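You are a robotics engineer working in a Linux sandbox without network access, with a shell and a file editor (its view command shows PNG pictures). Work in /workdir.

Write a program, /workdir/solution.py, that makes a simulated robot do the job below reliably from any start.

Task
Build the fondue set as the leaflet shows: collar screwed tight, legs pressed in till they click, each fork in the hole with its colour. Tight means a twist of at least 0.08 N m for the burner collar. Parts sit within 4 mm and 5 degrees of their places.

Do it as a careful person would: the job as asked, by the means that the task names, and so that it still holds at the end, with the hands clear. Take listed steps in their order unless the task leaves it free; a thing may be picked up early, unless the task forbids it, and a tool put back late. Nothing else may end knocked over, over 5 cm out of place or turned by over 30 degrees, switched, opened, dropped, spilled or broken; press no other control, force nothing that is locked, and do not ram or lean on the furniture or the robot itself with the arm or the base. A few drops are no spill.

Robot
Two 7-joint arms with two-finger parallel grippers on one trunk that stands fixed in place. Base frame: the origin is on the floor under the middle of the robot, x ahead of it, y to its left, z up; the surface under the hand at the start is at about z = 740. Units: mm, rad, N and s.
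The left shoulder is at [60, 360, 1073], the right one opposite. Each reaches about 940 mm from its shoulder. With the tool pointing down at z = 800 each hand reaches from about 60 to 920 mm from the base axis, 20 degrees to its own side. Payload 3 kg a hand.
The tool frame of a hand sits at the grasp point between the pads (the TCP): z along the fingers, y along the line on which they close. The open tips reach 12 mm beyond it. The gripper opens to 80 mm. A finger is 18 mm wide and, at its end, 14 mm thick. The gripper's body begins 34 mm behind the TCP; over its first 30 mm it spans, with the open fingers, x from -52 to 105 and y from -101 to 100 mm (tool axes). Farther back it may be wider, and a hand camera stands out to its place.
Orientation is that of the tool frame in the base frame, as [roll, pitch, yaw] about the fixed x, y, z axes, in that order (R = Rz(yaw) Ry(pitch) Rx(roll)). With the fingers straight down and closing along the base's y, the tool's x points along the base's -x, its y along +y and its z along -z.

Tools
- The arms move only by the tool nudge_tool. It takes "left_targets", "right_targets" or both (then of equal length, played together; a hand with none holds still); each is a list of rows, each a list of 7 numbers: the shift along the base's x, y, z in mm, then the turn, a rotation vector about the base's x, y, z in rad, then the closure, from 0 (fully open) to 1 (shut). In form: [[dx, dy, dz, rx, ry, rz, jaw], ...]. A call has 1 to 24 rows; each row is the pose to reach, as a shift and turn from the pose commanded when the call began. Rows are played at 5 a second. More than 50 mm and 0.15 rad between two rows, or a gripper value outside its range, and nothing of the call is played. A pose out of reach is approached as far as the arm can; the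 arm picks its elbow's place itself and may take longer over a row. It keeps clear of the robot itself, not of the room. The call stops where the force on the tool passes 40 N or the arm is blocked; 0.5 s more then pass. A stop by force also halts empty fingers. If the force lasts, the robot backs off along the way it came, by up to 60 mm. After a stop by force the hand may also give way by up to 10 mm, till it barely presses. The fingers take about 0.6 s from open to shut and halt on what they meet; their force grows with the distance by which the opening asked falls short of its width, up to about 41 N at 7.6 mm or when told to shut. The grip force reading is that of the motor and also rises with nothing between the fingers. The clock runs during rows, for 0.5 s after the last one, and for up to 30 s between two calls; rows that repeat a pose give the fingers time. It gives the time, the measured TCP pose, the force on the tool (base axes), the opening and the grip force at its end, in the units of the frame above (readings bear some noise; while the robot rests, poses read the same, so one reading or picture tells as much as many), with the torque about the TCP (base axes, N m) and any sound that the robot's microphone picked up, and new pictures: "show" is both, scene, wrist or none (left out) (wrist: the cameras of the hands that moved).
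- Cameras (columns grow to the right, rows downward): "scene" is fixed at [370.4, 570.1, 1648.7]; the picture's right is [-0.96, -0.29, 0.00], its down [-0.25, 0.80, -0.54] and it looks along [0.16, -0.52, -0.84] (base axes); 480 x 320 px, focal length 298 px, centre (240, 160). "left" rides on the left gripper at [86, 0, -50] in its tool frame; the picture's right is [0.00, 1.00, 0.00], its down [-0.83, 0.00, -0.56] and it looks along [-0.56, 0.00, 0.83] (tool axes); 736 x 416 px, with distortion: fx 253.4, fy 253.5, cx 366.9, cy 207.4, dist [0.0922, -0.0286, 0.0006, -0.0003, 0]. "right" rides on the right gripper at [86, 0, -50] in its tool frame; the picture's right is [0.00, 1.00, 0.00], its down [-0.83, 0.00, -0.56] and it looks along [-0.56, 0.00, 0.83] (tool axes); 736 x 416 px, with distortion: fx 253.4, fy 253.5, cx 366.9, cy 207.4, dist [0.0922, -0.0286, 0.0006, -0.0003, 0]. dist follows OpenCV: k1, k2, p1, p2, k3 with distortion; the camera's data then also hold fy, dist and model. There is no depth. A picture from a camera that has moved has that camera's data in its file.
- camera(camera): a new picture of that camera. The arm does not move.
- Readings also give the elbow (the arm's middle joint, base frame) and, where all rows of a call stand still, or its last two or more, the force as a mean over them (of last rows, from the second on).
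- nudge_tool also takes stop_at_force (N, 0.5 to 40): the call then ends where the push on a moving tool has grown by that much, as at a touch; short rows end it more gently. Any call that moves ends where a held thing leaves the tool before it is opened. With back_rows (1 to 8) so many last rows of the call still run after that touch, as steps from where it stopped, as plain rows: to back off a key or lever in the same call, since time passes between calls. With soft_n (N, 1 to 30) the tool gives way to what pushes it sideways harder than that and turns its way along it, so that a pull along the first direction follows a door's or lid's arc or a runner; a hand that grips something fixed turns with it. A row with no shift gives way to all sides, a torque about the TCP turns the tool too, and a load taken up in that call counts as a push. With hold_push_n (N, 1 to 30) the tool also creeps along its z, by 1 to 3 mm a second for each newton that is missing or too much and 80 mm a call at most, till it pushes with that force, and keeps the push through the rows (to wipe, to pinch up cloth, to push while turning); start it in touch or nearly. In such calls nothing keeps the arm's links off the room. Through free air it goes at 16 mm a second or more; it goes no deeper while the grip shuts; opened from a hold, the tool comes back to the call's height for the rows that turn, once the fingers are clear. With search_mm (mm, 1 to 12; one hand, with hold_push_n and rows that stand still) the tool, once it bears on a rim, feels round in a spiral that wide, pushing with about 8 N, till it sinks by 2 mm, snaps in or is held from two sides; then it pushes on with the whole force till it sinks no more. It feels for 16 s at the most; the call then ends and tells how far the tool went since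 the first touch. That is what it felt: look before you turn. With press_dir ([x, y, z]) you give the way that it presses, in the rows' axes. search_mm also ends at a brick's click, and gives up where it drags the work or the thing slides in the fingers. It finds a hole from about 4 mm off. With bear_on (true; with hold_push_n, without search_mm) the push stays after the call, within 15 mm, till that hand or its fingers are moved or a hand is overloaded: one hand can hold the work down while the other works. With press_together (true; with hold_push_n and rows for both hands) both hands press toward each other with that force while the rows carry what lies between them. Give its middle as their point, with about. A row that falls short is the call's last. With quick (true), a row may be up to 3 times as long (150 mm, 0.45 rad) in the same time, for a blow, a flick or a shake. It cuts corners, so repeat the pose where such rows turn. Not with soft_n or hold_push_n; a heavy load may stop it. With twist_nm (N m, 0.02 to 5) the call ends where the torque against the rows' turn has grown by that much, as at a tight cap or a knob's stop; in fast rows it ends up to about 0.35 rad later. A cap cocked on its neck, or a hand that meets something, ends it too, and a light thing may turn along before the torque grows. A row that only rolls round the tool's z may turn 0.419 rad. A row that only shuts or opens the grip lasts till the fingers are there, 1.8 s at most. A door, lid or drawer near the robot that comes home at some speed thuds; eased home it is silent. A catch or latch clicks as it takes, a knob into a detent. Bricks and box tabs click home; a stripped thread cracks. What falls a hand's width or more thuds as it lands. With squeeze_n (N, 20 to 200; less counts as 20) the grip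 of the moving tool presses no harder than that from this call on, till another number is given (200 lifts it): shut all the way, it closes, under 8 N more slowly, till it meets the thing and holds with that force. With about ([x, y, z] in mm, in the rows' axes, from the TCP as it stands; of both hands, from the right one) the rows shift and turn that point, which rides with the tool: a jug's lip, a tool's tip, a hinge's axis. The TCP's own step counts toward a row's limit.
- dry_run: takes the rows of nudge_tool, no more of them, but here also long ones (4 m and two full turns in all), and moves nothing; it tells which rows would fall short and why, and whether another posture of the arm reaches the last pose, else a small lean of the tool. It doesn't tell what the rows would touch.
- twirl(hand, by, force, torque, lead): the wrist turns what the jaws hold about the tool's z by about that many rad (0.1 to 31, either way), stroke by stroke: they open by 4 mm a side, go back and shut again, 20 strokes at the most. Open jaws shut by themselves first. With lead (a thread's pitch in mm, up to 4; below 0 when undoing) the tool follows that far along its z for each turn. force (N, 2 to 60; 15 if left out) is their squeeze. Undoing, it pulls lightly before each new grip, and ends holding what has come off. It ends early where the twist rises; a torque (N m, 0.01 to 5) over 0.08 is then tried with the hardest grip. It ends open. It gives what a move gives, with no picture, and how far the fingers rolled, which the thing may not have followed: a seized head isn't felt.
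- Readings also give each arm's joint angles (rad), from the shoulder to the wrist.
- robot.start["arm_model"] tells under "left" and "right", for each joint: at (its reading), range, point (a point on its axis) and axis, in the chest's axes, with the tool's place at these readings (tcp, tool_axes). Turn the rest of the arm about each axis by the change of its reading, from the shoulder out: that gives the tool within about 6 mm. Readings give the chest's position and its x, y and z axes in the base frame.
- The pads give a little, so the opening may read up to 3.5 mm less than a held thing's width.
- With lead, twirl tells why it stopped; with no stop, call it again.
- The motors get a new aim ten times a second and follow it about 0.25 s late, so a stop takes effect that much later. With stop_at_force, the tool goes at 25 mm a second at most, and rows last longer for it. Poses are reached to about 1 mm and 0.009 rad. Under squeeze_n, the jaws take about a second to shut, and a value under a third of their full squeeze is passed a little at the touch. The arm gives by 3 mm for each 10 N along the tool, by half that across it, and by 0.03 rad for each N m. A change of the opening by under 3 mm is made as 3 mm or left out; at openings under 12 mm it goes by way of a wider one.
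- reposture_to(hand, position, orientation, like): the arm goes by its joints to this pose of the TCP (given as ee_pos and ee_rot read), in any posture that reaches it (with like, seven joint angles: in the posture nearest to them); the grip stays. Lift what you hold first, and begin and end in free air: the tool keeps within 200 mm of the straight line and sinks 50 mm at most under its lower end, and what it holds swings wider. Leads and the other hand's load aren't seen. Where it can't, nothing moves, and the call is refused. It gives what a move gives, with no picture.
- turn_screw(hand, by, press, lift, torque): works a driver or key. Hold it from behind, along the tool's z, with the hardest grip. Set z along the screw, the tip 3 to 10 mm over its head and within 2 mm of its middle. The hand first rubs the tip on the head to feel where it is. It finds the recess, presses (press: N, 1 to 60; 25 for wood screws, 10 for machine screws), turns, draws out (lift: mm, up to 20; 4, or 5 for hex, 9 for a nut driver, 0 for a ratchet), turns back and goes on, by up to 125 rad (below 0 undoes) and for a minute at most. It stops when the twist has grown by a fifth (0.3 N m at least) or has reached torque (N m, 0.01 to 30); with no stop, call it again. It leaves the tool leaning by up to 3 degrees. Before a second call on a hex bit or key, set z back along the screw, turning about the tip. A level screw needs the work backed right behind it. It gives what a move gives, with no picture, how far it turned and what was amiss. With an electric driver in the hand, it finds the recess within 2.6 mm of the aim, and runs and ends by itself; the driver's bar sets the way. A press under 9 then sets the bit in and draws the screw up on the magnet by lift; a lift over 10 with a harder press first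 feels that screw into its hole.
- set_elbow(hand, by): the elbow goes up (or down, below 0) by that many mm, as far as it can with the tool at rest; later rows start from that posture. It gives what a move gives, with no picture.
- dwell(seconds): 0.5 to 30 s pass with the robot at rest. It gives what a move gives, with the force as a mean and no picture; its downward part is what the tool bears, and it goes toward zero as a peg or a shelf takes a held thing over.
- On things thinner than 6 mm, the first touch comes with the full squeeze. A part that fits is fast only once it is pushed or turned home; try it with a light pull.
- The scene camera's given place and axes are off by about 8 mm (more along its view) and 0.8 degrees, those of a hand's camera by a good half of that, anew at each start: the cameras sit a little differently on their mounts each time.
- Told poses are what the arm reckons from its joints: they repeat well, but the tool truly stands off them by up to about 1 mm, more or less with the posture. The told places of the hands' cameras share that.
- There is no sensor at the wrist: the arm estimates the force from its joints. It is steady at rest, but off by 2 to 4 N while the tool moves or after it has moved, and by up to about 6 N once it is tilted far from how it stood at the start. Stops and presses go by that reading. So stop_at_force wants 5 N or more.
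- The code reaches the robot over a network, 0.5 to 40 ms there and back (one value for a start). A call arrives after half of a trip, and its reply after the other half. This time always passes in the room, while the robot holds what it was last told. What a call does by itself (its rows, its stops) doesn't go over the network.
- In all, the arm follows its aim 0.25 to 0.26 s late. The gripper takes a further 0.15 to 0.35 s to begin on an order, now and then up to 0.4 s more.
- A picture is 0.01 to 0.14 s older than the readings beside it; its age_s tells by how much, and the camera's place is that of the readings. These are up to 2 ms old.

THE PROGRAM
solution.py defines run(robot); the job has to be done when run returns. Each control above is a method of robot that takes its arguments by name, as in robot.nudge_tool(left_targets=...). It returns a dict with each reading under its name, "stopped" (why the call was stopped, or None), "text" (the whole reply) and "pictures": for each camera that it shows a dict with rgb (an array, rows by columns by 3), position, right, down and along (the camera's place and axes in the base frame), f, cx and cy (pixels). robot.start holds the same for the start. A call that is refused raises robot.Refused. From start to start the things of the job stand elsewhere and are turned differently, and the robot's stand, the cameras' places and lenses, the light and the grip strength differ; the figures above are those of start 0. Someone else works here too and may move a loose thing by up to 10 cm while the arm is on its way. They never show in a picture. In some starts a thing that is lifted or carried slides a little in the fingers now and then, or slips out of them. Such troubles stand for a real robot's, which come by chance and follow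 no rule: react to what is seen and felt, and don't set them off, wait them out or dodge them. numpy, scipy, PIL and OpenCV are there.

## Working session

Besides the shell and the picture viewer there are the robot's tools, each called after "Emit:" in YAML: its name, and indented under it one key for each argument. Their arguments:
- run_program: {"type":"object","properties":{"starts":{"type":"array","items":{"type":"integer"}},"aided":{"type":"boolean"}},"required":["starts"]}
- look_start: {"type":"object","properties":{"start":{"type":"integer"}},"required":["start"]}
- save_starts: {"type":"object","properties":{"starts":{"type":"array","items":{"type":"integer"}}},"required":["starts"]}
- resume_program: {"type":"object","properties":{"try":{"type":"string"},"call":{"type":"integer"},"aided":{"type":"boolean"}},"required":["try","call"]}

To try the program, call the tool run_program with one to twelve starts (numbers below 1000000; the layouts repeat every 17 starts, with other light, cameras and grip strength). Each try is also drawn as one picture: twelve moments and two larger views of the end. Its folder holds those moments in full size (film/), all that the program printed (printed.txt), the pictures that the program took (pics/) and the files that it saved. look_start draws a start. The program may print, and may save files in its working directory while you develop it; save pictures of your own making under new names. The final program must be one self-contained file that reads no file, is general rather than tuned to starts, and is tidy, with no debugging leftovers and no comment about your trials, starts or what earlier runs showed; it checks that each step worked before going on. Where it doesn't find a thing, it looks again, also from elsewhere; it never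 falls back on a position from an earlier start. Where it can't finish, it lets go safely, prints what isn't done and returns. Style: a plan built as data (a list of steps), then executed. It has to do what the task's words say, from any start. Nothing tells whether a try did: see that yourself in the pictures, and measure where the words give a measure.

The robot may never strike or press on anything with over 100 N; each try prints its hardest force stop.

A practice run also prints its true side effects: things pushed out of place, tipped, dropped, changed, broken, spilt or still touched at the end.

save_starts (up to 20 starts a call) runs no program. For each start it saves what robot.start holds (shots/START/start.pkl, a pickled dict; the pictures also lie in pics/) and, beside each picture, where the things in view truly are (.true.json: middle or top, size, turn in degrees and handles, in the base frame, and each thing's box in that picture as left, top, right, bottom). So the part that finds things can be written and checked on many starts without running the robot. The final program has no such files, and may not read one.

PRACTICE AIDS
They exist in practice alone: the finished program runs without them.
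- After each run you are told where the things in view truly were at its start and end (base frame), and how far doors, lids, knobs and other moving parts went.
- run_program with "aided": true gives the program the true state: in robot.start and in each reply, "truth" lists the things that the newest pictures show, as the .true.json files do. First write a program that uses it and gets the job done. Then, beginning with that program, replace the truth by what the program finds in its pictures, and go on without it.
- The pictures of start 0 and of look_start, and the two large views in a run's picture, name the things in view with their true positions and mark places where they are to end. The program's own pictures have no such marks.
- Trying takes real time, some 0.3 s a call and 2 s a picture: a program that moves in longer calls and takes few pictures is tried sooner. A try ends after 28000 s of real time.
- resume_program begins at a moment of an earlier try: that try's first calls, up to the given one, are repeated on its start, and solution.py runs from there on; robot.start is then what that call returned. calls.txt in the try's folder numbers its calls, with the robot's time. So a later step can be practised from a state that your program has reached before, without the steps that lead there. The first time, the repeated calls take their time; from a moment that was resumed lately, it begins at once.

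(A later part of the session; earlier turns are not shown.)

```bash
cd /workdir; cat src/50_grips.py; cat dev/hook.py dev/drops.py dev/build.sh
```

```text
# --------------------------------------------------------------------------------------------- grips

@dataclass(eq=False)
class Grip:
    pose: np.ndarray                # the tool's pose in the part's frame
    width: float                    # of the part between the pads
    opening: float                  # of the fingers on the way in and out
    cost: float


def grips(places, tips, width, spare, yaws=(0,), tilts=(0, 0.3, -0.3), cost=0.0):
    """Grips at each of the places (poses on the part's foot), with the fingertips at the height tips."""
    return [Grip(place @ shift(z=tips + 12 * np.cos(tilt) + 9 * abs(np.sin(tilt))) @ turn(Z, yaw) @ turn(Y, tilt) @ DOWN,
                 width, width + spare, cost + 1.5 * abs(tilt)) for place, yaw, tilt in product(places, yaws, tilts)]


def rim(radius, *degrees):
    """Places on a circle, with their y along the radius."""
    return [turn(Z, np.radians(angle - 90)) @ shift(y=radius) for angle in degrees]


def slant_grips(heights, degrees, width, spare, cost=0.0, yaws=(0,)):
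    """Grips on a part's axis, from along it (0 degrees) to across it and beyond; above 0 the camera is toward its top."""
    return [Grip(shift(z=height) @ turn(Z, yaw) @ turn(Y, np.radians(angle)) @ DOWN @ shift(z=-4), width, width + spare,
                 cost + max(height - 170, 0) / 80) for height, angle, yaw in product(heights, degrees, yaws)]


def lying_grips(heights, tilts, cost, yaws=(0, np.pi), tips=(1.7,)):
    """Grips on a leg or a fork that lies on a top, with the fingertips just clear of that."""
    return [replace(grip, pose=inverse(shift(height, 0, 6.2) @ LYING) @ grip.pose)
            for height, tip in product(heights, tips) for grip in grips(MIDDLE, tip, 12.4, 14, yaws, tilts, cost + tip - tips[0])]


MIDDLE, BOTH_WAYS = [np.eye(4)], (0, np.pi)
GRIPS = {
    BURNER: grips(MIDDLE, 15, 53, 16, np.radians([0, 30, -30, 180, 150, -150])),
    CUP: grips(MIDDLE, 25, 44, 16),
    COLLAR: grips(MIDDLE, 11, 58, 16, tilts=(0,)) + grips(MIDDLE, 11, 58, 16, tilts=(0.3, -0.3), cost=20),
    SNUFFER: grips(MIDDLE, 12, 16, 16),
    LEG: grips(MIDDLE, 68, 12.4, 14, tilts=(0, 0.25, -0.25)) + lying_grips((78,), (0, 0.35, -0.35, 0.7, -0.7), 2),
    RING: grips(rim(60, 22.5, 67.5), 2, 32, 14, BOTH_WAYS, (0, 0.15, -0.15)),
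    POT: grips(rim(70.5, 45, -45), 52, 3, 16, BOTH_WAYS) + grips(rim(70.5, 67.5, -67.5, 112.5, -112.5, 135, -135, 180), 52, 3, 16, BOTH_WAYS, cost=0.3),
    BOWL: grips(MIDDLE, 25, 56, 12, tilts=(0, 0.3, -0.3, 0.55, -0.55, 0.8, -0.8))
    + grips(rim(26.4, 90), 27, 3, 12, BOTH_WAYS, cost=0.4),
    RAIL: [grip for x in (0, -20, -40, -55, -70, -85, 40, 55, 70, 85)
           for grip in grips([shift(x)], 24, 44, 14, BOTH_WAYS, (0, 0.35, -0.35, 0.6, -0.6, 0.8, -0.8), abs(x) / 30)],
    # At 74 degrees the hand's camera sees the tines and the hole between the fingers.
    **dict.fromkeys(FORKS.values(), slant_grips((203, 188, 170, 152, 137), (74,), 12.3, 7) + lying_grips((200, 175, 150), (-0.28,), 0.8, (0,))
                    + slant_grips((200, 145), (105, 90, 60, 45, -90, -70, -50), 12.3, 7, 3) + lying_grips((200, 150), (0, 0.5, -0.5), 3.5)),
}
GRIPS[RAIL] += [replace(grip, pose=grip.pose @ turn(X, side), cost=grip.cost + 1.5)
                for grip in GRIPS[RAIL] if grip.pose[2, 2] < -0.9 for side in (0.12, -0.12)]
# Grips that only serve to get a fallen part onto a clear spot, or back onto its foot.
SLANTS = [side * angle for side in (1, -1) for angle in (22, 30, 38, 46, 54, 64, 76, 90, 105, 120, 135, 150, 165, 180)]
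RESCUE_GRIPS = {
    **GRIPS,
    BURNER: slant_grips((14,), SLANTS, 53, 14, 0, np.arange(24) * np.pi / 12),
    CUP: slant_grips((18,), SLANTS, 44, 14),
    COLLAR: slant_grips((14,), SLANTS, 58, 14, 0, (0, np.pi / 12)),
    SNUFFER: slant_grips((21,), SLANTS, 16, 14) + slant_grips((8,), SLANTS, 34, 14, 1),
    BOWL: slant_grips((30, 21), SLANTS, 56, 14),
    LEG: lying_grips((16, 24, 35, 52, 70, 81, 89), np.linspace(-1, 1, 9), 0, tips=(1.7, 4.2)),
    **dict.fromkeys(FORKS.values(), lying_grips((130, 145, 160, 175, 190, 206), np.linspace(-1, 1, 9), 0, tips=(1.7, 4.2))),
}


def clear_of_itself(choices):
    """Leaves out the grips in which the hand would meet the part anywhere but between the fingers."""
    def fits(tree, grip):
        return tree.query(apply(grip.pose, PALM))[0].min() > 4 and tree.query(apply(grip.pose, hand_skin(grip.opening)))[0].min() > 1

    return {kind: list(filter(partial(fits, cKDTree(kind.skin)), choice)) for kind, choice in choices.items()}


GRIPS, RESCUE_GRIPS = clear_of_itself(GRIPS), clear_of_itself(RESCUE_GRIPS)
STANDOFF = 100.0
LEAST_SPARE = 6.0       # by so much the fingers are wider open than the part, where there is no room for more


class Stance:
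    """The ways in which an arm might hold a part at one pose: each grip with each turn that leaves the part the same.

    The costs come from the joints at first; the clearance is added only for the ways that get checked.
    """

    def __init__(self, room, kind, pose, choice, tried=()):
        self.room, self.choice = room, choice
        count = kind.folds or 24
        if not kind.folds and lean(pose) > 0.2:
            pose = pose @ turn(Z, np.arctan2(pose[2, 1], pose[2, 0]))
        self.poses = pose @ turn(Z, np.arange(count) * 2 * np.pi / count)
        self.tools = self.poses @ np.array([grip.pose for grip in choice])[:, None]
        self.costs, self.checked = np.full(self.tools.shape[:2], np.inf), set()
        self.postures = np.zeros(self.costs.shape + (2, 7))
        level = (self.tools[..., 2, 2] < 0.15) & (np.abs(self.tools[..., 2, 1]) < 0.13)
        if level.any():
            arm, tools = room.arm, self.tools[level]
            joints, leeway = arm.solve(tools)
            above, leeway_above = arm.track(raised(tools, STANDOFF), joints)
            leeway = np.minimum(leeway, leeway_above + 0.02)
            costs = 5 * np.maximum(0.35 - leeway, 0) + 0.1 * np.abs(joints[:, 6] - (arm.low[6] + arm.high[6]) / 2) - 0.2 * joints[:, 3]
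            costs += 0.003 * np.maximum(-arm.side * spot(tools)[:, 1] - 100, 0)
            self.costs[level], self.postures[level] = np.where(leeway > 0.06, costs + 0.6, np.inf), np.stack([joints, above], 1)
        self.costs += [[0.8 * tried.count((room.arm, grip))] for grip in choice]

    def check(self, way):
        """Adds the clearance to the cost of a way; tells whether that was news."""
        if way in self.checked:
            return False
        self.checked.add(way)
        heights = np.array([3, 12, 35, 65, STANDOFF])
        low, high = self.postures[way]
        skin = hand_skin(self.choice[way[0]].width + LEAST_SPARE)
        gaps = self.room.gaps(raised(self.tools[way], heights), low + np.outer(heights / STANDOFF, high - low), skin, 12)
        clear = gaps.min() >= 2 and apply(self.tools[way], skin)[:, 2].min() > self.room.scene.floor + 0.5
        self.costs[way] += 0.2 * (12 - gaps[1:].min()) + max(4 - gaps.min(), 0) if clear else np.inf
        return True


@dataclass
class Hold:
    """A way to hold a part at a pose."""
    arm: Arm
    grip: Grip
    pose: np.ndarray
    posture: np.ndarray             # of the arm, STANDOFF above that
    cost: float


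def cheapest(*stances):
    """The Hold at the first stance whose grip suits all the stances best, or None."""
    first = stances[0]
    while True:
        totals = sum(stance.costs.min(1) for stance in stances) + [grip.cost for grip in first.choice]
        best = np.argmin(totals)
        if np.isinf(totals[best]):
            return None
        ways = [(best, np.argmin(stance.costs[best])) for stance in stances]
        if not any([stance.check(way) for stance, way in zip(stances, ways)]):
            return Hold(first.room.arm, first.choice[best], first.poses[ways[0][1]], first.postures[ways[0]][1], totals[best])


def best_of(holds):
    return min(filter(None, holds), key=lambda hold: hold.cost, default=None)


def free_spots(scene, thing, wish, pitch=None):
    """Poses in which the thing could rest on a clear part of the table, the nearest to a wished place first."""
    kind = thing.kind
    rest = turn(Y, np.pi / 2 * (kind in RODS) if pitch is None else pitch)
    rest = raised(rest, -apply(rest, kind.skin)[:, 2].min())
    yaws = np.arange(1 if kind.folds != 1 and lean(rest) < 0.1 else 12) * np.pi / 6
    x, y, yaw = (grid.ravel() for grid in np.meshgrid(np.arange(scene.low[0] + 50, 820, 35), np.arange(-560, 600, 35), yaws))
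    poses = shift(x, y, scene.level) @ turn(Z, yaw) @ shift(*-apply(rest, [kind.middle])[0, :2]) @ rest
    outline = apply(poses, kind.skin[::1 + len(kind.skin) // 40])
    tree = cKDTree(np.concatenate([other.cloud[::3, :2] for other in scene.others(thing)]))
    gaps = np.minimum(tree.query(outline[..., :2], distance_upper_bound=50)[0], outline[..., 0] - scene.low[0]).min(-1).clip(0, 50)
    costs = length(np.c_[x, y] - wish[:2]) - 4 * gaps
    return poses[gaps > 22][np.argsort(costs[gaps > 22])]


def some_of(spots, count):
    """The first few spots, and ever fewer of the later ones."""
    picks = (np.arange(count) ** 1.6).astype(int)
    return spots[picks[picks < len(spots)]]


def stances(scene, thing, pose, choice=None, obstacles=None):
    """The Stance of each arm at a pose of the thing."""
    return [Stance(Room(scene, arm, obstacles or scene.others(thing), mind_partner=False), thing.kind, pose,
                   choice or GRIPS[thing.kind], thing.tried if pose is thing.pose else ()) for arm in scene.arms]


def plan_carry(scene, thing, goal, later=None):
    """How to take a thing to its goal: (Hold, None), or (Hold, pose on the table) if it has to be set down first.

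    With later, the other things as they will stand by then, only such a first move is meant for now.
    """
    picks, puts = stances(scene, thing, thing.pose), stances(scene, thing, goal, obstacles=later)
    direct = best_of(map(cheapest, stances(scene, thing, thing.pose, obstacles=later) if later else picks, puts))
    firsts, lasts = best_of(map(cheapest, picks)), best_of(map(cheapest, puts))
    if not firsts or not lasts:
        raise Trouble(f"no hand can {'put it in place' if firsts else 'take it'}")
    best, stop, worth = direct, None, direct.cost - 1.2 if direct else np.inf
    for tried, pose in enumerate(some_of(free_spots(scene, thing, (thing.centre + spot(goal)) / 2 - (80, 0, 0)), 90)):
        if worth < lasts.cost + 0.7 + 0.05 * tried:
            break
        stops = stances(scene, thing, pose, obstacles=later)
        second = best_of(map(cheapest, stops, puts))
        if second and second.cost < worth:
            first = best_of(map(cheapest, picks, stances(scene, thing, pose) if later else stops))
            if first and first.cost - firsts.cost < worth:
                best, stop, worth = first, pose, max(second.cost, first.cost - firsts.cost)
    if not best:
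        raise Trouble("there is no way to carry it")
    return best, stop


def plan_rescue(scene, thing):
    """How to get a fallen thing onto a clear spot: (Hold, pose there).

    A toppled one goes onto its foot, else onto the edge of that, from where it rights itself, else onto its side.
    """
    choice = RESCUE_GRIPS[thing.kind]
    picks = stances(scene, thing, thing.pose, choice)
    if not best_of(map(cheapest, picks)):
        raise Trouble("no hand can take it")
    wish = (thing.centre + (scene.low[0] + 180, 0, 0)) / 2
    upright = stances(scene, thing, free_spots(scene, thing, wish)[0], choice)
    for pitch in (0, 0.4, np.pi / 2) if thing.toppled else (None,):
        for pose in some_of(free_spots(scene, thing, wish, pitch), 20 if pitch else 8):
            stops = stances(scene, thing, pose, choice)
            hold = best_of(map(cheapest, picks, stops))
            if hold and (lean(pose) < 1 or not thing.toppled or best_of(map(cheapest, stops, upright))):
                return hold, pose
    raise Trouble("there is no way to carry it")


# ---- dev hooks
import pickle, time, re, os, traceback
np.set_printoptions(precision=2, suppress=True, linewidth=220)
KINDS = {k.name: k for k in list(globals().values()) + list(FORKS.values()) if isinstance(k, Kind)}
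LOG = dict(n=0, fits=[], states={}, t=0, truth={}); _T0 = time.time()
_logf = open('log.txt', 'w'); _print = print
def say(*a): _print(f'[{LOG["n"]}]', *a, file=_logf, flush=True)
def print(*a): say('!!', *a)
class Proxy:
    def __init__(s, r): s.r = r; s.start = r.start; s.Refused = r.Refused
    def __getattr__(s, name):
        def call(**k):
            LOG['n'] += 1
            try: rep = getattr(s.r, name)(**k)
            except s.r.Refused as e: say('REFUSED', name, e); raise
            LOG['t'] = rep.get('t', LOG['t'])
            for t in rep.get('truth') or []: LOG['truth'].setdefault(t['name'], []).append((LOG['n'], t))
            if name != 'camera':
                h = k.get('hand') or ('left' if 'left_targets' in k else 'right')
                extra = [l for l in rep['text'].split('\n') if not re.match(r'(t:|left_|right_|chest|stops so far|\w+ joints allow)', l) and l.strip()]
                opts = {a: b for a, b in k.items() if not a.endswith('targets') and a not in ('hand', 'position', 'orientation', 'like')}
                if extra or rep['stopped'] or set(opts) - {'stop_at_force', 'squeeze_n'} or name not in ('nudge_tool', 'reposture_to'):
                    say(' ', name if name != 'nudge_tool' else '', h[0], opts, np.array(rep[h + '_ee_pos']), 'F', np.array(rep[h + '_ft_force']), 'op', rep[h + '_opening'], '|', re.sub(r'; the commanded pose now.*?got|\(\w+ hand\): the force on the tool changed by as much as was asked', '', ' / '.join(extra))[:400])
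            if name != 'camera':
                LOG.setdefault('reads', {})[LOG['n']] = {a: b for a, b in rep.items() if a.startswith(('left_', 'right_'))}
            return rep
        return call
def _state(sc): return dict(level=sc.level, floor=sc.floor, low=sc.low, high=sc.high, things=[(t.kind.name, t.pose, t.seat) for t in sc.things], lost=[t.lost for t in sc.things],
    arms=[(a.mount, a.jaw, sc.things.index(a.held) if a.held in sc.things else None, a.grip, 0) for a in sc.arms])
def _restore(sc, st):
    sc.level, sc.floor, sc.low, sc.high = st['level'], st['floor'], st['low'], st['high']
    sc.things = [Thing(KINDS[k], p, s) for k, p, s in st['things']]; sc.board = sc.things[0]
    for t, l in zip(sc.things, st.get('lost', ())): t.lost = l
    sc.set_seat(sc.board, np.eye(4))
    for a, (m, j, h, g, l) in zip(sc.arms, st['arms']): a.mount, a.jaw, a.held, a.grip, a.least_opening = m, j, None if h is None else sc.things[h], g, l
_look = Scene.look
def _l(sc, arm):
    v = _look(sc, arm); v.info = dict(n=LOG['n'], hand=arm.name, tool=v.tool, mount=v.mount, arms=[dict(a.readings, pictures=None, text=None, truth=None) for a in sc.arms[:1]][0]); return v
Scene.look = _l
_fit = Scene.fit
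def _f(sc, views, g, *things):
    m = _fit(sc, views, g, *things).merit
    say(f'    fit {g.kind.name} x{len(views)} {-1 if m is None else m:.2f} d', g.change[:3], np.degrees(g.change[3:]).round(1))
    LOG['fits'].append(dict(n=LOG['n'], kind=g.kind.name, edges=g.kind.edges if g.kind is not KINDS.get(g.kind.name) else None, pose=g.pose, best=g.best, slack=g.slack, frame=g.frame, m=m, views=[v.info for v in views], state=_state(sc), things=[sc.things.index(t) for t in things if t in sc.things]))
    return g
Scene.fit = _f
def _wrap(name, before=None, after=None):
    f = globals()[name]
    def g(*a, **k):
        if before: before(*a, **k)
        r = f(*a, **k)
        if after: after(r, *a, **k)
        return r
    globals()[name] = g
def _dump(): pickle.dump(LOG, open('log.pkl', 'wb'))
FITTINGS = [f for st in PLAN if st.action is build_in for f in st.fittings]
def _step(sc, f, *a):
    i = FITTINGS.index(f)
    if i not in LOG['states']: LOG['states'][i] = (LOG['n'], _state(sc)); say(f'=== {i} {f.kind.name} t={LOG["t"]:.0f} real={time.time() - _T0:.0f}'); _dump()
_wrap('put_in', _step)
_wrap('plan_rescue', lambda sc, th: say('  rescue', th.kind.name))
def _regain(sc, keep_hold): LOG['states'][f'r{LOG["n"]}'] = (LOG['n'], _state(sc)); _dump()
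_wrap('regain', _regain)
def _tr(th, p=None):
    p = th.centre if p is None else p; c = [(n, t) for k, v in LOG['truth'].items() if all(w in k for w in th.kind.name.split()) for n, t in v[-12:] if n > LOG['n'] - 3]
    return min(((round(float(length(p - t['centre'])), 1), t['centre'], t['tilt']) for n, t in c), default=None)
_wrap('find_again', None, lambda r, sc, th: say('  found again', th.kind.name, th.centre.round(1), 'lean %.0f' % np.degrees(lean(th.pose)), 'board', apply(inverse(sc.board.pose), [th.centre])[0].round(), _tr(th)))
def _sf(r, sc, th, views, point, reach):
    LOG.setdefault('searches', []).append(dict(n=LOG['n'], state=_state(sc), thing=sc.things.index(th), places=list(th.places), views=[v.info for v in views], point=point, reach=reach, result=r)); _dump()
    m = None if r[1] is None else apply(r[1], [th.kind.middle])[0]
    say('    fallen', th.kind.name, len(views), reach, '%.2f' % r[0], *(() if m is None else (m.round(), int(np.degrees(lean(r[1]))), _tr(th, m))))
_wrap('search_fallen', None, _sf)
_wrap('set_down', lambda sc, arm, g: say('  set down at', apply(g, [arm.held.kind.middle])[0].round()))
_wrap('take_hold', lambda sc, th, h: say('  pick', h.arm.name, th.centre.round(), 'cost %.1f' % h.cost, 'grip', spot(h.grip.pose).round(), 'z', h.grip.pose[:3, 2], 'q', h.posture),
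      lambda r, sc, th, h: say('  picked: op', h.arm.opening, 'F', h.arm.reading('ft_force'), 'M', h.arm.reading('moment')))
_wrap('insert', lambda sc, arm, st: say('  insert'), lambda r, sc, arm, st: say('  inserted at', spot(inverse(sc.board.pose @ r) @ arm.held.pose), 'F', arm.reading('ft_force')))
_G = {}
_wrap('gauge_grip', lambda sc, arm, v: _G.update(g=arm.grip), lambda r, sc, arm, v: (lambda d: (length(spot(d)) > 2.5 or length(turn_between(np.eye(4), d)) > 0.04) and say('  GRIP changed', spot(d), np.degrees(turn_between(np.eye(4), d)), 'op', arm.opening))(inverse(arm.grip) @ _G['g']))
_wrap('search', None, lambda r, v, k, *a: LOG['states'] or say('    search', k.name, len(v), [round(float(m), 2) for m, _ in r]))
_wrap('find', None, lambda r, sc, views, kind, count: say('  found', kind.name, len(views), [apply(p, [kind.middle])[0].round(1).tolist() for p in r]))
_wrap('calibrate', None, lambda r, *a: say('  calibrated %.2f' % r[0], spot(r[1]), np.degrees(heading(r[1])), [spot(m) for m in r[2].values()]))
def _load(robot, run, i):
    import glob
    L = pickle.load(open(sorted(glob.glob(f'/workdir/runs/{run}*'))[0] + '/log.pkl', 'rb')); n, st = L['states'][i]
    robot.start = LOG['start'] = L.get('start') or pickle.load(open('/workdir/shots/0/start.pkl', 'rb'))
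    LOG['n'] = n; sc = Scene(robot); _restore(sc, st); sc.arms[0].readings.update(robot.dwell(seconds=0.5)); return sc
def tr(robot, arm, *names):
    r = robot.camera(camera=arm.name)
    return [(t['name'][-6:], t['centre'], t['yaw'], t['tilt']) for t in r.get('truth', []) if any(n in t['name'] for n in names)]
_run = run
def run(robot):
    LOG['start'] = {k: v for k, v in robot.start.items() if k != 'pictures'}; LOG['start']['pictures'] = {h: {k: v for k, v in p.items() if k != 'rgb'} for h, p in robot.start.get('pictures', {}).items()}
    try: (globals().get('dev_run') or _run)(Proxy(robot))
    except BaseException: e = '\n'.join(l for l in traceback.format_exc().split('\n') if not re.match(r'\s*[~^]+$', l))[-600:]; say(e); _print(e[-300:])
    finally: say(f'END t={LOG["t"]:.0f} real={time.time() - _T0:.0f}'); _dump()
import random
_rng = random.Random(); DROP = dict(rows=None, arm=None)
CHANCE = {'stand leg': 1, 'pot ring': 1, 'cheese pot': .7}; LIFT = .5; LAST = 'cheese pot'
_done = set()
def _arm_drop(r, sc, th, h):
    DROP.update(rows=None)
    if th not in _done and DROP.get('on'):
        _done.add(th)
        if _rng.random() < CHANCE.get(th.kind.name, 0): DROP.update(rows=2 if _rng.random() < LIFT else _rng.randint(7, 20), arm=h.arm)
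_wrap('take_hold', None, _arm_drop)
_wrap('line_up', lambda *a: DROP.update(rows=None))
_call = Arm.call
def _c(arm, control, **k):
    key = arm.name + '_targets'
    if DROP['rows'] is not None and arm is DROP['arm'] and arm.held and key in k and len(k) == 1:
        rows = k[key]
        if DROP['rows'] < len(rows):
            n, DROP['rows'] = DROP['rows'], None; jaw = max(0, 1 - (arm.opening + 6) / 80)
            rows = (rows + [rows[-1]] * 3)[:min(n + 3, 24)]; rows = rows[:n] + [r[:6] + [jaw] for r in rows[n:]]
            th = arm.held; arm.readings.update(arm.robot.nudge_tool(**{key: rows})); arm.readings.update(arm.robot.nudge_tool(**{key: [[0] * 6 + [jaw]] * 3}))
            say('DROP', th.kind.name, 'at', spot(arm.pose).round())
            r = arm.stay(5); return dict(r, stopped='injected')
        DROP['rows'] -= len(rows)
    return _call(arm, control, **k)
Arm.call = _c
def dev_run(robot):
    sc = Scene(robot); survey(sc); failed = set()
    NEED = {CUP: BURNER, COLLAR: CUP, SNUFFER: COLLAR, RING: LEG, POT: RING, **dict.fromkeys(FORKS.values(), RAIL)}
    for step in PLAN[1:-1]:
        DROP['on'] = step.action is build_in
        if step.action is bring_near: continue
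        if step.action is not build_in: step.action(sc, step.fittings); continue
        for f in step.fittings:
            if NEED.get(f.kind) in failed: failed.add(f.kind); continue
            th = nearest([t for t in sc.things if not getattr(t, 'dead', 0)], f.kind, f.goal(sc))
            try: persist(sc, put_in, f, th, attempts=7); say('RESULT ok', f.kind.name)
            except Trouble as e:
                say('RESULT FAILED', f.kind.name, e); failed.add(f.kind); th.dead = True
                for t in sc.things: t.lost = False
                withdraw(sc)
        if f.kind.name == LAST: break
    withdraw(sc)
#!/bin/bash
# usage: build.sh [extra dev files...]
cd /workdir; cat src/*.py "$@" > solution.py; python3 -m py_compile solution.py && wc -l solution.py
```

```bash
cd /workdir; cp -r src tmp/src_026; grep -h 'picked: op' -B12 runs/024*/log.txt runs/026*/log.txt | grep -E '===|picked' | awk '/===/{k=$4" "$5} /picked/{print k, $4}' | sort | awk '{k=$1" "$2; if(!(k in mn)||$3<mn[k])mn[k]=$3; if($3>mx[k])mx[k]=$3} END{for(k in mn) print k, mn[k], mx[k]}' | head -30; grep -h -E 'left the tool' -A2 runs/02[3456]*/log.txt | grep -oE 'op [0-9.]+' | sort | uniq -c | sort -k3 -n | head -40
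```

```text
snuffer t=414 16.0 16.0
stand leg 11.2 52.4
yellow fork 10.7 11.1
snuffer t=357 15.5 15.5
pot ring 30.3 30.7
snuffer t=417 15.8 15.8
snuffer t=385 15.7 15.7
fork rail 10.4 44.1
burner bowl 43.5 52.2
52.2   
snuffer t=387 15.5 53.3
red fork 3.6 52.6
pickle bowl 3.7 54.8
burner collar 55.4 58.6
blue fork 10.4 10.8
snuffer t=371 15.6 54.7
snuffer t=317 15.5 54.8
green fork 10.7 11.1
cheese pot 3.5 6.2
white fork 10.4 10.8
snuffer t=381 12.9 54.3
fuel cup 16.0 58.4
     11 op 0.0
      1 op 38.8
      1 op 39.1
      1 op 42.1
      1 op 44.9
```

```bash
cd /workdir; cat src/10_parts.py | sed -n 1,204p
```

```text
# --------------------------------------------------------------------------------------------- parts

WIRE = 2


def edge_rows(points, tangents, facing, limb, tone):
    """Edge points: place, direction, the way the face looks, a rod's radius, and which side is brighter.

    Seen from the camera, tone +1 means brighter on the right of the direction (outside a circle or rod),
    0 means either way, and WIRE stands for a rod so thin that it shows as a line.
    """
    count = len(points)
    return np.c_[points, np.broadcast_to(tangents, (count, 3)), np.broadcast_to(facing, (count, 3)),
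                 np.full(count, float(limb)), np.full(count, float(tone))]


def circle(radius, z, x=0.0, y=0.0, tone=0, half=0, count=0):
    """A level circle seen from above, or only its near (half=1) or far (half=-1) half."""
    radial = hoop(1, 0, count or int(np.clip(radius * 1.5, 8, 48)))
    return edge_rows(radial * radius + (x, y, z), np.cross(Z, radial), half * radial if half else Z, 0, tone)


def line(start, end, tone=0, facing=Z, limb=0.0, gap=5.0):
    marks = spread_over(np.array(start, float), end, gap)
    return edge_rows((marks[1:] + marks[:-1]) / 2, unit(marks[-1] - marks[0]), facing, limb, tone)


def rod(start, end, radius, tone=0, gap=5.0):
    """The two outlines of a cylinder, wherever they lie for the camera."""
    return np.r_[line(start, end, tone, 0, radius, gap), line(end, start, tone, 0, radius, gap)]


def post(radius, low, high, x=0.0, y=0.0, tone=0, gap=5.0):
    return rod((x, y, low), (x, y, high), radius, tone, gap)


def frame(x0, x1, y0, y1, z, tone=0, gap=8.0):
    corners = [(x0, y0, z), (x1, y0, z), (x1, y1, z), (x0, y1, z)]
    return np.concatenate([line(a, b, tone, gap=gap) for a, b in zip(corners, corners[1:] + corners[:1])])


def flanks(x, y, low, high, count=8):
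    """The upright and lower edges of the four sides of a block."""
    corners, up = np.array([(-x, -y, low), (x, -y, low), (x, y, low), (-x, y, low)]), (high - low) * Z
    return np.concatenate([line(p, q, facing=unit(np.cross(b - a, Z)), gap=np.clip(length(q - p) / count, 5, 10))
                           for a, b in zip(corners, np.roll(corners, -1, 0)) for p, q in ((a, b), (a, a + up), (b, b + up))])


@dataclass(eq=False)
class Kind:
    """What a part looks like and how much room it takes, in its own frame."""
    name: str
    skin: np.ndarray
    outlines: list = ()
    swatches: list = ()             # (colour, points); a part without a hub is searched for by the first point
    rest: np.ndarray = field(default_factory=shift)     # its pose when it is laid out on a top at z = 0
    folds: int = 1                  # it looks the same so many times in a turn; 0 if it is round
    swing: float = np.pi            # how far it may be turned either way
    hub: int = 0                    # so many of its first outlines are round about z; it is searched for by those
    awkward: bool = False           # it takes the other hand's camera to see how it lies in the fingers

    @cached_property
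    def edges(self):
        return np.concatenate(self.outlines).astype(np.float32)

    @cached_property
    def middle(self):
        return (self.skin.min(0) + self.skin.max(0)) / 2

    @cached_property
    def radius(self):
        return length(self.skin - self.middle).max()


TABLE_LEVEL = 740.0
BOARD_TOP = 25.5
RECESS_DEPTH = 12.0
SOCKETS = [(x, y) for x in (45.3, -45.3) for y in (45.3, -45.3)]
BOWL_RECESSES = [(x, -135.0) for x in (66.0, 0.0, -66.0)]
PINS = [(-58, 10.5), (-58, -10.5), (-88, 145), (88, 145)]
RAIL_HOLES = dict(zip(("red", "yellow", "green", "blue", "white", "purple"), np.arange(-65.0, 66, 26)))
LYING = turn(Y, -np.pi / 2)

BOARD = Kind(
    "board",
    np.concatenate([box_skin((-105, -175, -BOARD_TOP), (105, 175, 0))]
                   + [lathe_skin((3, 0), (3, 16)) + (x, y, 0) for x, y in PINS]),
    [circle(27.2, 0, tone=1), frame(-105, 105, -175, 175, 0, gap=10), flanks(105, 175, -22.2, 0),
     np.concatenate([circle(25.2, 0, x, y, tone=1) for x, y in BOWL_RECESSES]),
     np.concatenate([circle(7.85, 0, x, y, tone=1) for x, y in SOCKETS]),
     np.concatenate([circle(4.0, 0, x, y, tone=1) for x, y in SOCKETS])],
    [("wood", [(x, y, 0) for y in (-165, 165, 0) for x in (-92, 92)]),
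     ("table", [(x, y, -BOARD_TOP) for x, y in ((0, 205), (0, -205), (140, 100), (140, -100), (-130, 100), (-130, -100))])],
    shift(z=BOARD_TOP), hub=1)

BURNER = Kind(
    "burner bowl",
    np.concatenate([lathe_skin((0, 0), (26.4, 0), (26.4, 26)), box_skin((-62, -6, 13), (-26, 6, 16)),
                    box_skin((-85, -6.5, 13), (-62, 6.5, 26))]),
    [circle(26.3, 25.9), circle(23.4, 26, tone=1), post(26.3, 4, 24),
     line((-60, -6, 15.7), (-29, -6, 15.7), gap=4), line((-29, 6, 15.7), (-60, 6, 15.7), gap=4),
     rod((-83, 0, 20), (-64, 0, 20), 6.9, tone=1, gap=3)],
    [("black", [(-73, 0, 24), (-79, 0, 24), (-67, 0, 24)]), ("light", [(-73, 22, 10), (-73, -22, 10), (-104, 0, 10)])], hub=2)

CUP = Kind(
    "fuel cup", lathe_skin((0, 0), (22, 0), (22, 33), (0, 33)),
    [circle(22, 33), circle(20.2, 33, tone=1), post(22, 4, 31)],
    [("blue", np.r_[[(0, 0, 33)], hoop(15, 33, 6)])], folds=0)

COLLAR = Kind(
    "burner collar", lathe_skin((30, 0), (30, 25), (12.5, 25)),
    [circle(29.3, 24.9), circle(12.8, 25, tone=1), post(29.7, 3, 12), post(29.4, 20, 24, gap=2),
     np.concatenate([circle(2.3, 25, x, y, tone=1)[::2] for x, y, _ in hoop(20.7, 0, 12)])],
    [("dim", [(0, 0, 25)]), ("light", hoop(16, 25, 4))], folds=12)

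SNUFFER = Kind(
    "snuffer", lathe_skin((0, 0), (11, 0), (11, 6), (17.4, 6), (17.4, 9), (8.2, 9), (8.2, 26), (0, 26)),
    [circle(17.4, 8.9), circle(16.9, 5.9, half=1), post(8, 10, 23, tone=1, gap=2.5), circle(7.2, 8.9, tone=1, half=1),
     circle(7.8, 25.4, tone=1, half=-1)],
    [("black", np.r_[[(0, 0, 22)], hoop(4, 24, 3)]), ("light", hoop(28, 5, 6))], folds=0)

LEG = Kind(
    "stand leg", lathe_skin((0, 0), (3, 0), (3, 10), (6.2, 10), (6.2, 95), (3, 95), (3, 107), (0, 107)),
    [post(6.2, 12, 93, tone=1), circle(6.0, 10, tone=1, half=1, count=18), circle(6.2, 95, tone=1, half=-1, count=18), post(3, 97, 106, gap=2)],
    [("black", [(0, 0, z) for z in (52, 20, 36, 68, 84)])], folds=0)

RING = Kind(
    "pot ring",
    np.concatenate([lathe_skin((45, 0), (76, 0), (76, 9), (45, 9), (45, 0))]
                   + [apply(turn(Z, k * np.pi / 2), box_skin((58, -6, 9), (66, 6, 17))) for k in range(4)]),
    [circle(75.7, 9, tone=1, half=-1), circle(75.6, 0, tone=1, half=1), circle(45.4, 8.7, tone=-1, half=1), circle(45, 0.8, tone=-1, half=-1),
     np.concatenate([circle(3.6, 9, x, y, tone=1) for x, y in SOCKETS])],
    [("black", hoop(60, 9, 8)), ("light", np.r_[hoop(25, 0, 3), hoop(95, 0, 4)])], folds=4, hub=4)

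POT = Kind(
    "cheese pot",
    np.concatenate([lathe_skin((0, 0), (54, 0), (67, 25), (72, 71.5)),
                    apply(shift(72, 0, 55) @ turn(Y, 1.41), lathe_skin((10, 0), (10, 80), (0, 80)))]),
    [circle(71.8, 70.9, half=-1), circle(68.6, 71.4, tone=-1), post(70.9, 56, 68, gap=3), rod((84, 0, 57), (147, 0, 67.4), 10.4, tone=1, gap=4)],
    [("black", [(x, 0, 43 + x / 6) for x in (115, 95, 138)]), ("light", np.r_[[(115, 26, 60), (115, -26, 60)], hoop(40, 70, 5)])],
    hub=2, awkward=True)

BOWL = Kind(
    "pickle bowl", lathe_skin((0, 0), (24, 0), (24, 12), (28, 24), (28, 42)),
    [circle(27.7, 41.3, half=-1), circle(24.9, 42, tone=1), circle(23.7, 0.7, half=1), post(27.4, 24, 40, gap=3), post(23.8, 2, 11, gap=3)],
    [("beige", np.r_[[(0, 0, 42)], hoop(14, 42, 5)])], folds=0)

RAIL = Kind(
    "fork rail", box_skin((-100, -22, 0), (100, 22, 45)),
    [frame(-100, 100, -22, 22, 45),
     np.concatenate([circle(6.0, 45, x, y) for x in RAIL_HOLES.values() for y in (-13.5, 13.5)]),
     np.concatenate([circle(3.8, 45, x, tone=1) for x in RAIL_HOLES.values()]),
     circle(3.3, 45, -88, tone=1), circle(5.3, 45, 88, tone=1), flanks(100, 22, 0, 45)],
    [(colour, [(x, -13.5, 45), (x, 13.5, 45)]) for colour, x in RAIL_HOLES.items()])


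def fork(colour):
    swatches = [(colour, [(0, 0, z) for z in (200, 191, 209)]), ("black", [(0, 0, z) for z in (152, 128, 178)])]
    return Kind(
        colour + " fork", lathe_skin((3.5, 0), (3.5, 25), (1.5, 30), (1.5, 120), (6.5, 122), (6.5, 215), (0, 215)),
        [post(6.0, 128, 183, tone=1), post(6.15, 187, 213), circle(6.2, 185.1, half=1, count=14), circle(5.4, 214.6, half=-1, count=16),
         line((0, 0, 24), (0, 0, 116), WIRE, 0, gap=3.5), *(line((0, y, 2), (0, y, 18), WIRE, 0) for y in (-2.5, 2.5))],
        swatches[::-1] if colour == "white" else swatches, shift(z=20) @ LYING, folds=0, awkward=True)


FORKS = {colour: fork(colour) for colour in RAIL_HOLES}

RODS = (LEG, *FORKS.values())


def tumbled(kind, foot, *rims):
    """A round part as it looks from the side and from below, where its foot and its rims, each (radius, z), show."""
    edges = kind.edges.copy()
    edges[(edges[:, :2] * edges[:, 6:8]).sum(1) < 0, 6:9] = Z
    sole = circle(*foot)
    sole[:, 6:9] = -Z
    return replace(kind, outlines=[edges, sole, *(circle(*rim, half=1) for rim in rims)], swatches=[("any", [kind.middle])], hub=0)


TUMBLED = {BURNER: tumbled(BURNER, (26.3, 0), (26.3, 0), (26.3, 26)), CUP: tumbled(CUP, (22, 0), (22, 0), (22, 33)),
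           COLLAR: tumbled(COLLAR, (29.7, 0), (29.7, 0), (29.3, 25)), SNUFFER: tumbled(SNUFFER, (11, 0), (11, 0)),
           BOWL: tumbled(BOWL, (23.7, 0), (27.7, 41.3))}
# A fallen leg is told from shadows by its colour alone; its ends differ only in their pegs.
FALLEN = {**TUMBLED, LEG: replace(LEG, outlines=LEG.outlines[:3], swatches=[("soot", LEG.swatches[0][1])])}

LEAFLET = Kind(
    "leaflet", box_skin((0, -216, -3), (306, 216, 0), gap=7),
    [frame(0, 306, -216, 216, 0, gap=14), frame(13, 72, -178, -80, 0, tone=1, gap=6)],
    [("wood", [(x, y, 0) for x in (20, 64) for y in (-105, -150)]), ("white", [(42, y, 0) for y in (-195, -62, 100)])],
    turn(Y, -np.pi / 3), swing=0.4)

BLOCK_HOLES = [shift(x, 0, 7) for x in (-54, -18, 18, 54)]
LEG_BLOCK = Kind("leg block", box_skin((-72, -22, 0), (72, 22, 17)))
FULL_BLOCK = Kind(
    "block of legs", LEG_BLOCK.skin,
    [frame(-72, 72, -22, 22, 17)] + [LEG.edges + np.r_[spot(hole), np.zeros(8)] for hole in BLOCK_HOLES],
    [("black", [(x, 0, z) for z in (80, 35) for x in (-18, 54, -54, 18)]), ("wood", [(x, y, 17) for x in (-36, 36) for y in (-15, 15)])],
    folds=2)

FORK_IN_RACK = shift(141, 0, 20) @ LYING
FORK_RACK = Kind("fork rack", np.concatenate([box_skin((-42, -105, 0), (88, 105, 6))]
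                                             + [box_skin((x, -105, 6), (x + 10, 105, 21)) for x in (-42, 78)]))
```

```bash
cd /workdir; for f in runs/02[3456]*/log.txt; do grep -H -B3 -A5 -E 'left the tool' $f | grep -B4 -A4 -E 'op (38.8|39.1|42.1|44.9)' | cut -c1-260; done | head -60
```

```text
runs/023_start11/log.txt-[149]     fit pickle bowl x1 0.58 d [-1.81 -1.96  0.31] [ 0.2 -0.3  0.6]
runs/023_start11/log.txt-[149]     fit pickle bowl x2 0.67 d [1.34 1.65 0.04] [-0.2  0.2 -0.1]
runs/023_start11/log.txt-[150]   picked: op 52.7 F [ 1.3 -0.4  0.6] M [-0.11  0.31  0.09]
runs/023_start11/log.txt:[151]    r {} [842.7 -81.8 814.8] F [ 2.4 -0.3  0.3] op 39.1 | stopped in row 6 (right hand): the held thing left the tool; the commanded pose is now the measured one
runs/023_start11/log.txt-[151] !! mishap: it slipped out of the fingers
runs/023_start11/log.txt-[155]     search pickle bowl 1 [0.75]
runs/023_start11/log.txt-[155]   found again pickle bowl [824.8  52.3 761.4] lean 0
runs/023_start11/log.txt-[155]   pick left [825.  52. 761.] cost 4.3 grip [ 0. 26. 41.] z [-0.3   0.   -0.96] q [ 0.38  0.94  0.02  1.19  0.14  0.73 -0.49]
--
runs/023_start6/log.txt-[376]     fit pickle bowl x1 0.62 d [0.08 0.05 0.32] [ 0.1  0.1 -0. ]
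runs/023_start6/log.txt-[376]     fit pickle bowl x2 0.70 d [-0.14  0.02 -0.06] [0.1 0.1 0. ]
runs/023_start6/log.txt-[377]   picked: op 55.0 F [-0.1  0.9 -0.5] M [-0.13 -0.02  0.06]
runs/023_start6/log.txt:[378]    l {} [842.6 122.6 814. ] F [-0.5  0.4 -1.7] op 44.9 | stopped in row 6 (left hand): the held thing left the tool; the commanded pose is now the measured one
runs/023_start6/log.txt-[378] !! mishap: it slipped out of the fingers
runs/023_start6/log.txt-[381]     search pickle bowl 1 [0.84]
runs/023_start6/log.txt-[381]   found again pickle bowl [841.8 122.7 761.2] lean 0
runs/023_start6/log.txt-[381]   pick left [842. 123. 761.] cost 1.8 grip [ 0.  0. 39.] z [-0.3   0.   -0.96] q [ 0.35  1.02 -0.03  1.04 -0.25  0.9  -2.14]
runs/024_start14/log.txt-[80]     fit burner bowl x1 0.64 d [ 0.43  0.08 -0.03] [-0.   0.   0.3]
runs/024_start14/log.txt-[80]     fit burner bowl x2 0.68 d [-0.26 -0.17  0.01] [-0.1 -0.1 -0.5]
runs/024_start14/log.txt-[81]   picked: op 52.2 F [-0.7 -0.1  2. ] M [ 0.11 -0.25 -0.02]
runs/024_start14/log.txt:[82]    r {} [ 423.9 -317.4  804.1] F [-0.8 -0.6  1.8] op 42.1 | stopped in row 6 (right hand): the held thing left the tool; the commanded pose is now the measured one
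runs/024_start14/log.txt-[82] !! mishap: it slipped out of the fingers
runs/024_start14/log.txt-[85]     search burner bowl 1 [0.69]
runs/024_start14/log.txt-[90]     search burner bowl 2 [0.68]
runs/024_start14/log.txt-[90]   found again burner bowl [ 425.7 -340.1  753.2] lean 0
--
runs/024_start15/log.txt-[506]     fit pickle bowl x1 0.68 d [ 0.02 -0.19  0.02] [ 0.3 -0.   0. ]
runs/024_start15/log.txt-[506]     fit leg block x1 0.35 d [-0.71  0.91  0.24] [-0.1 -0.1 -0.3]
runs/024_start15/log.txt-[506]   insert
runs/024_start15/log.txt:[507]    r {} [ 522.3 -195.9  848.8] F [ 0.6  1.2 -1.6] op 38.8 | stopped in row 7 (right hand): the held thing left the tool; the commanded pose is now the measured one
runs/024_start15/log.txt-[507] !! mishap: it slipped out of the fingers
runs/024_start15/log.txt-[509]     search pickle bowl 1 [0.2]
runs/024_start15/log.txt-[513]     search pickle bowl 2 [0.21]
runs/024_start15/log.txt-[517]     search pickle bowl 3 [0.21]
```

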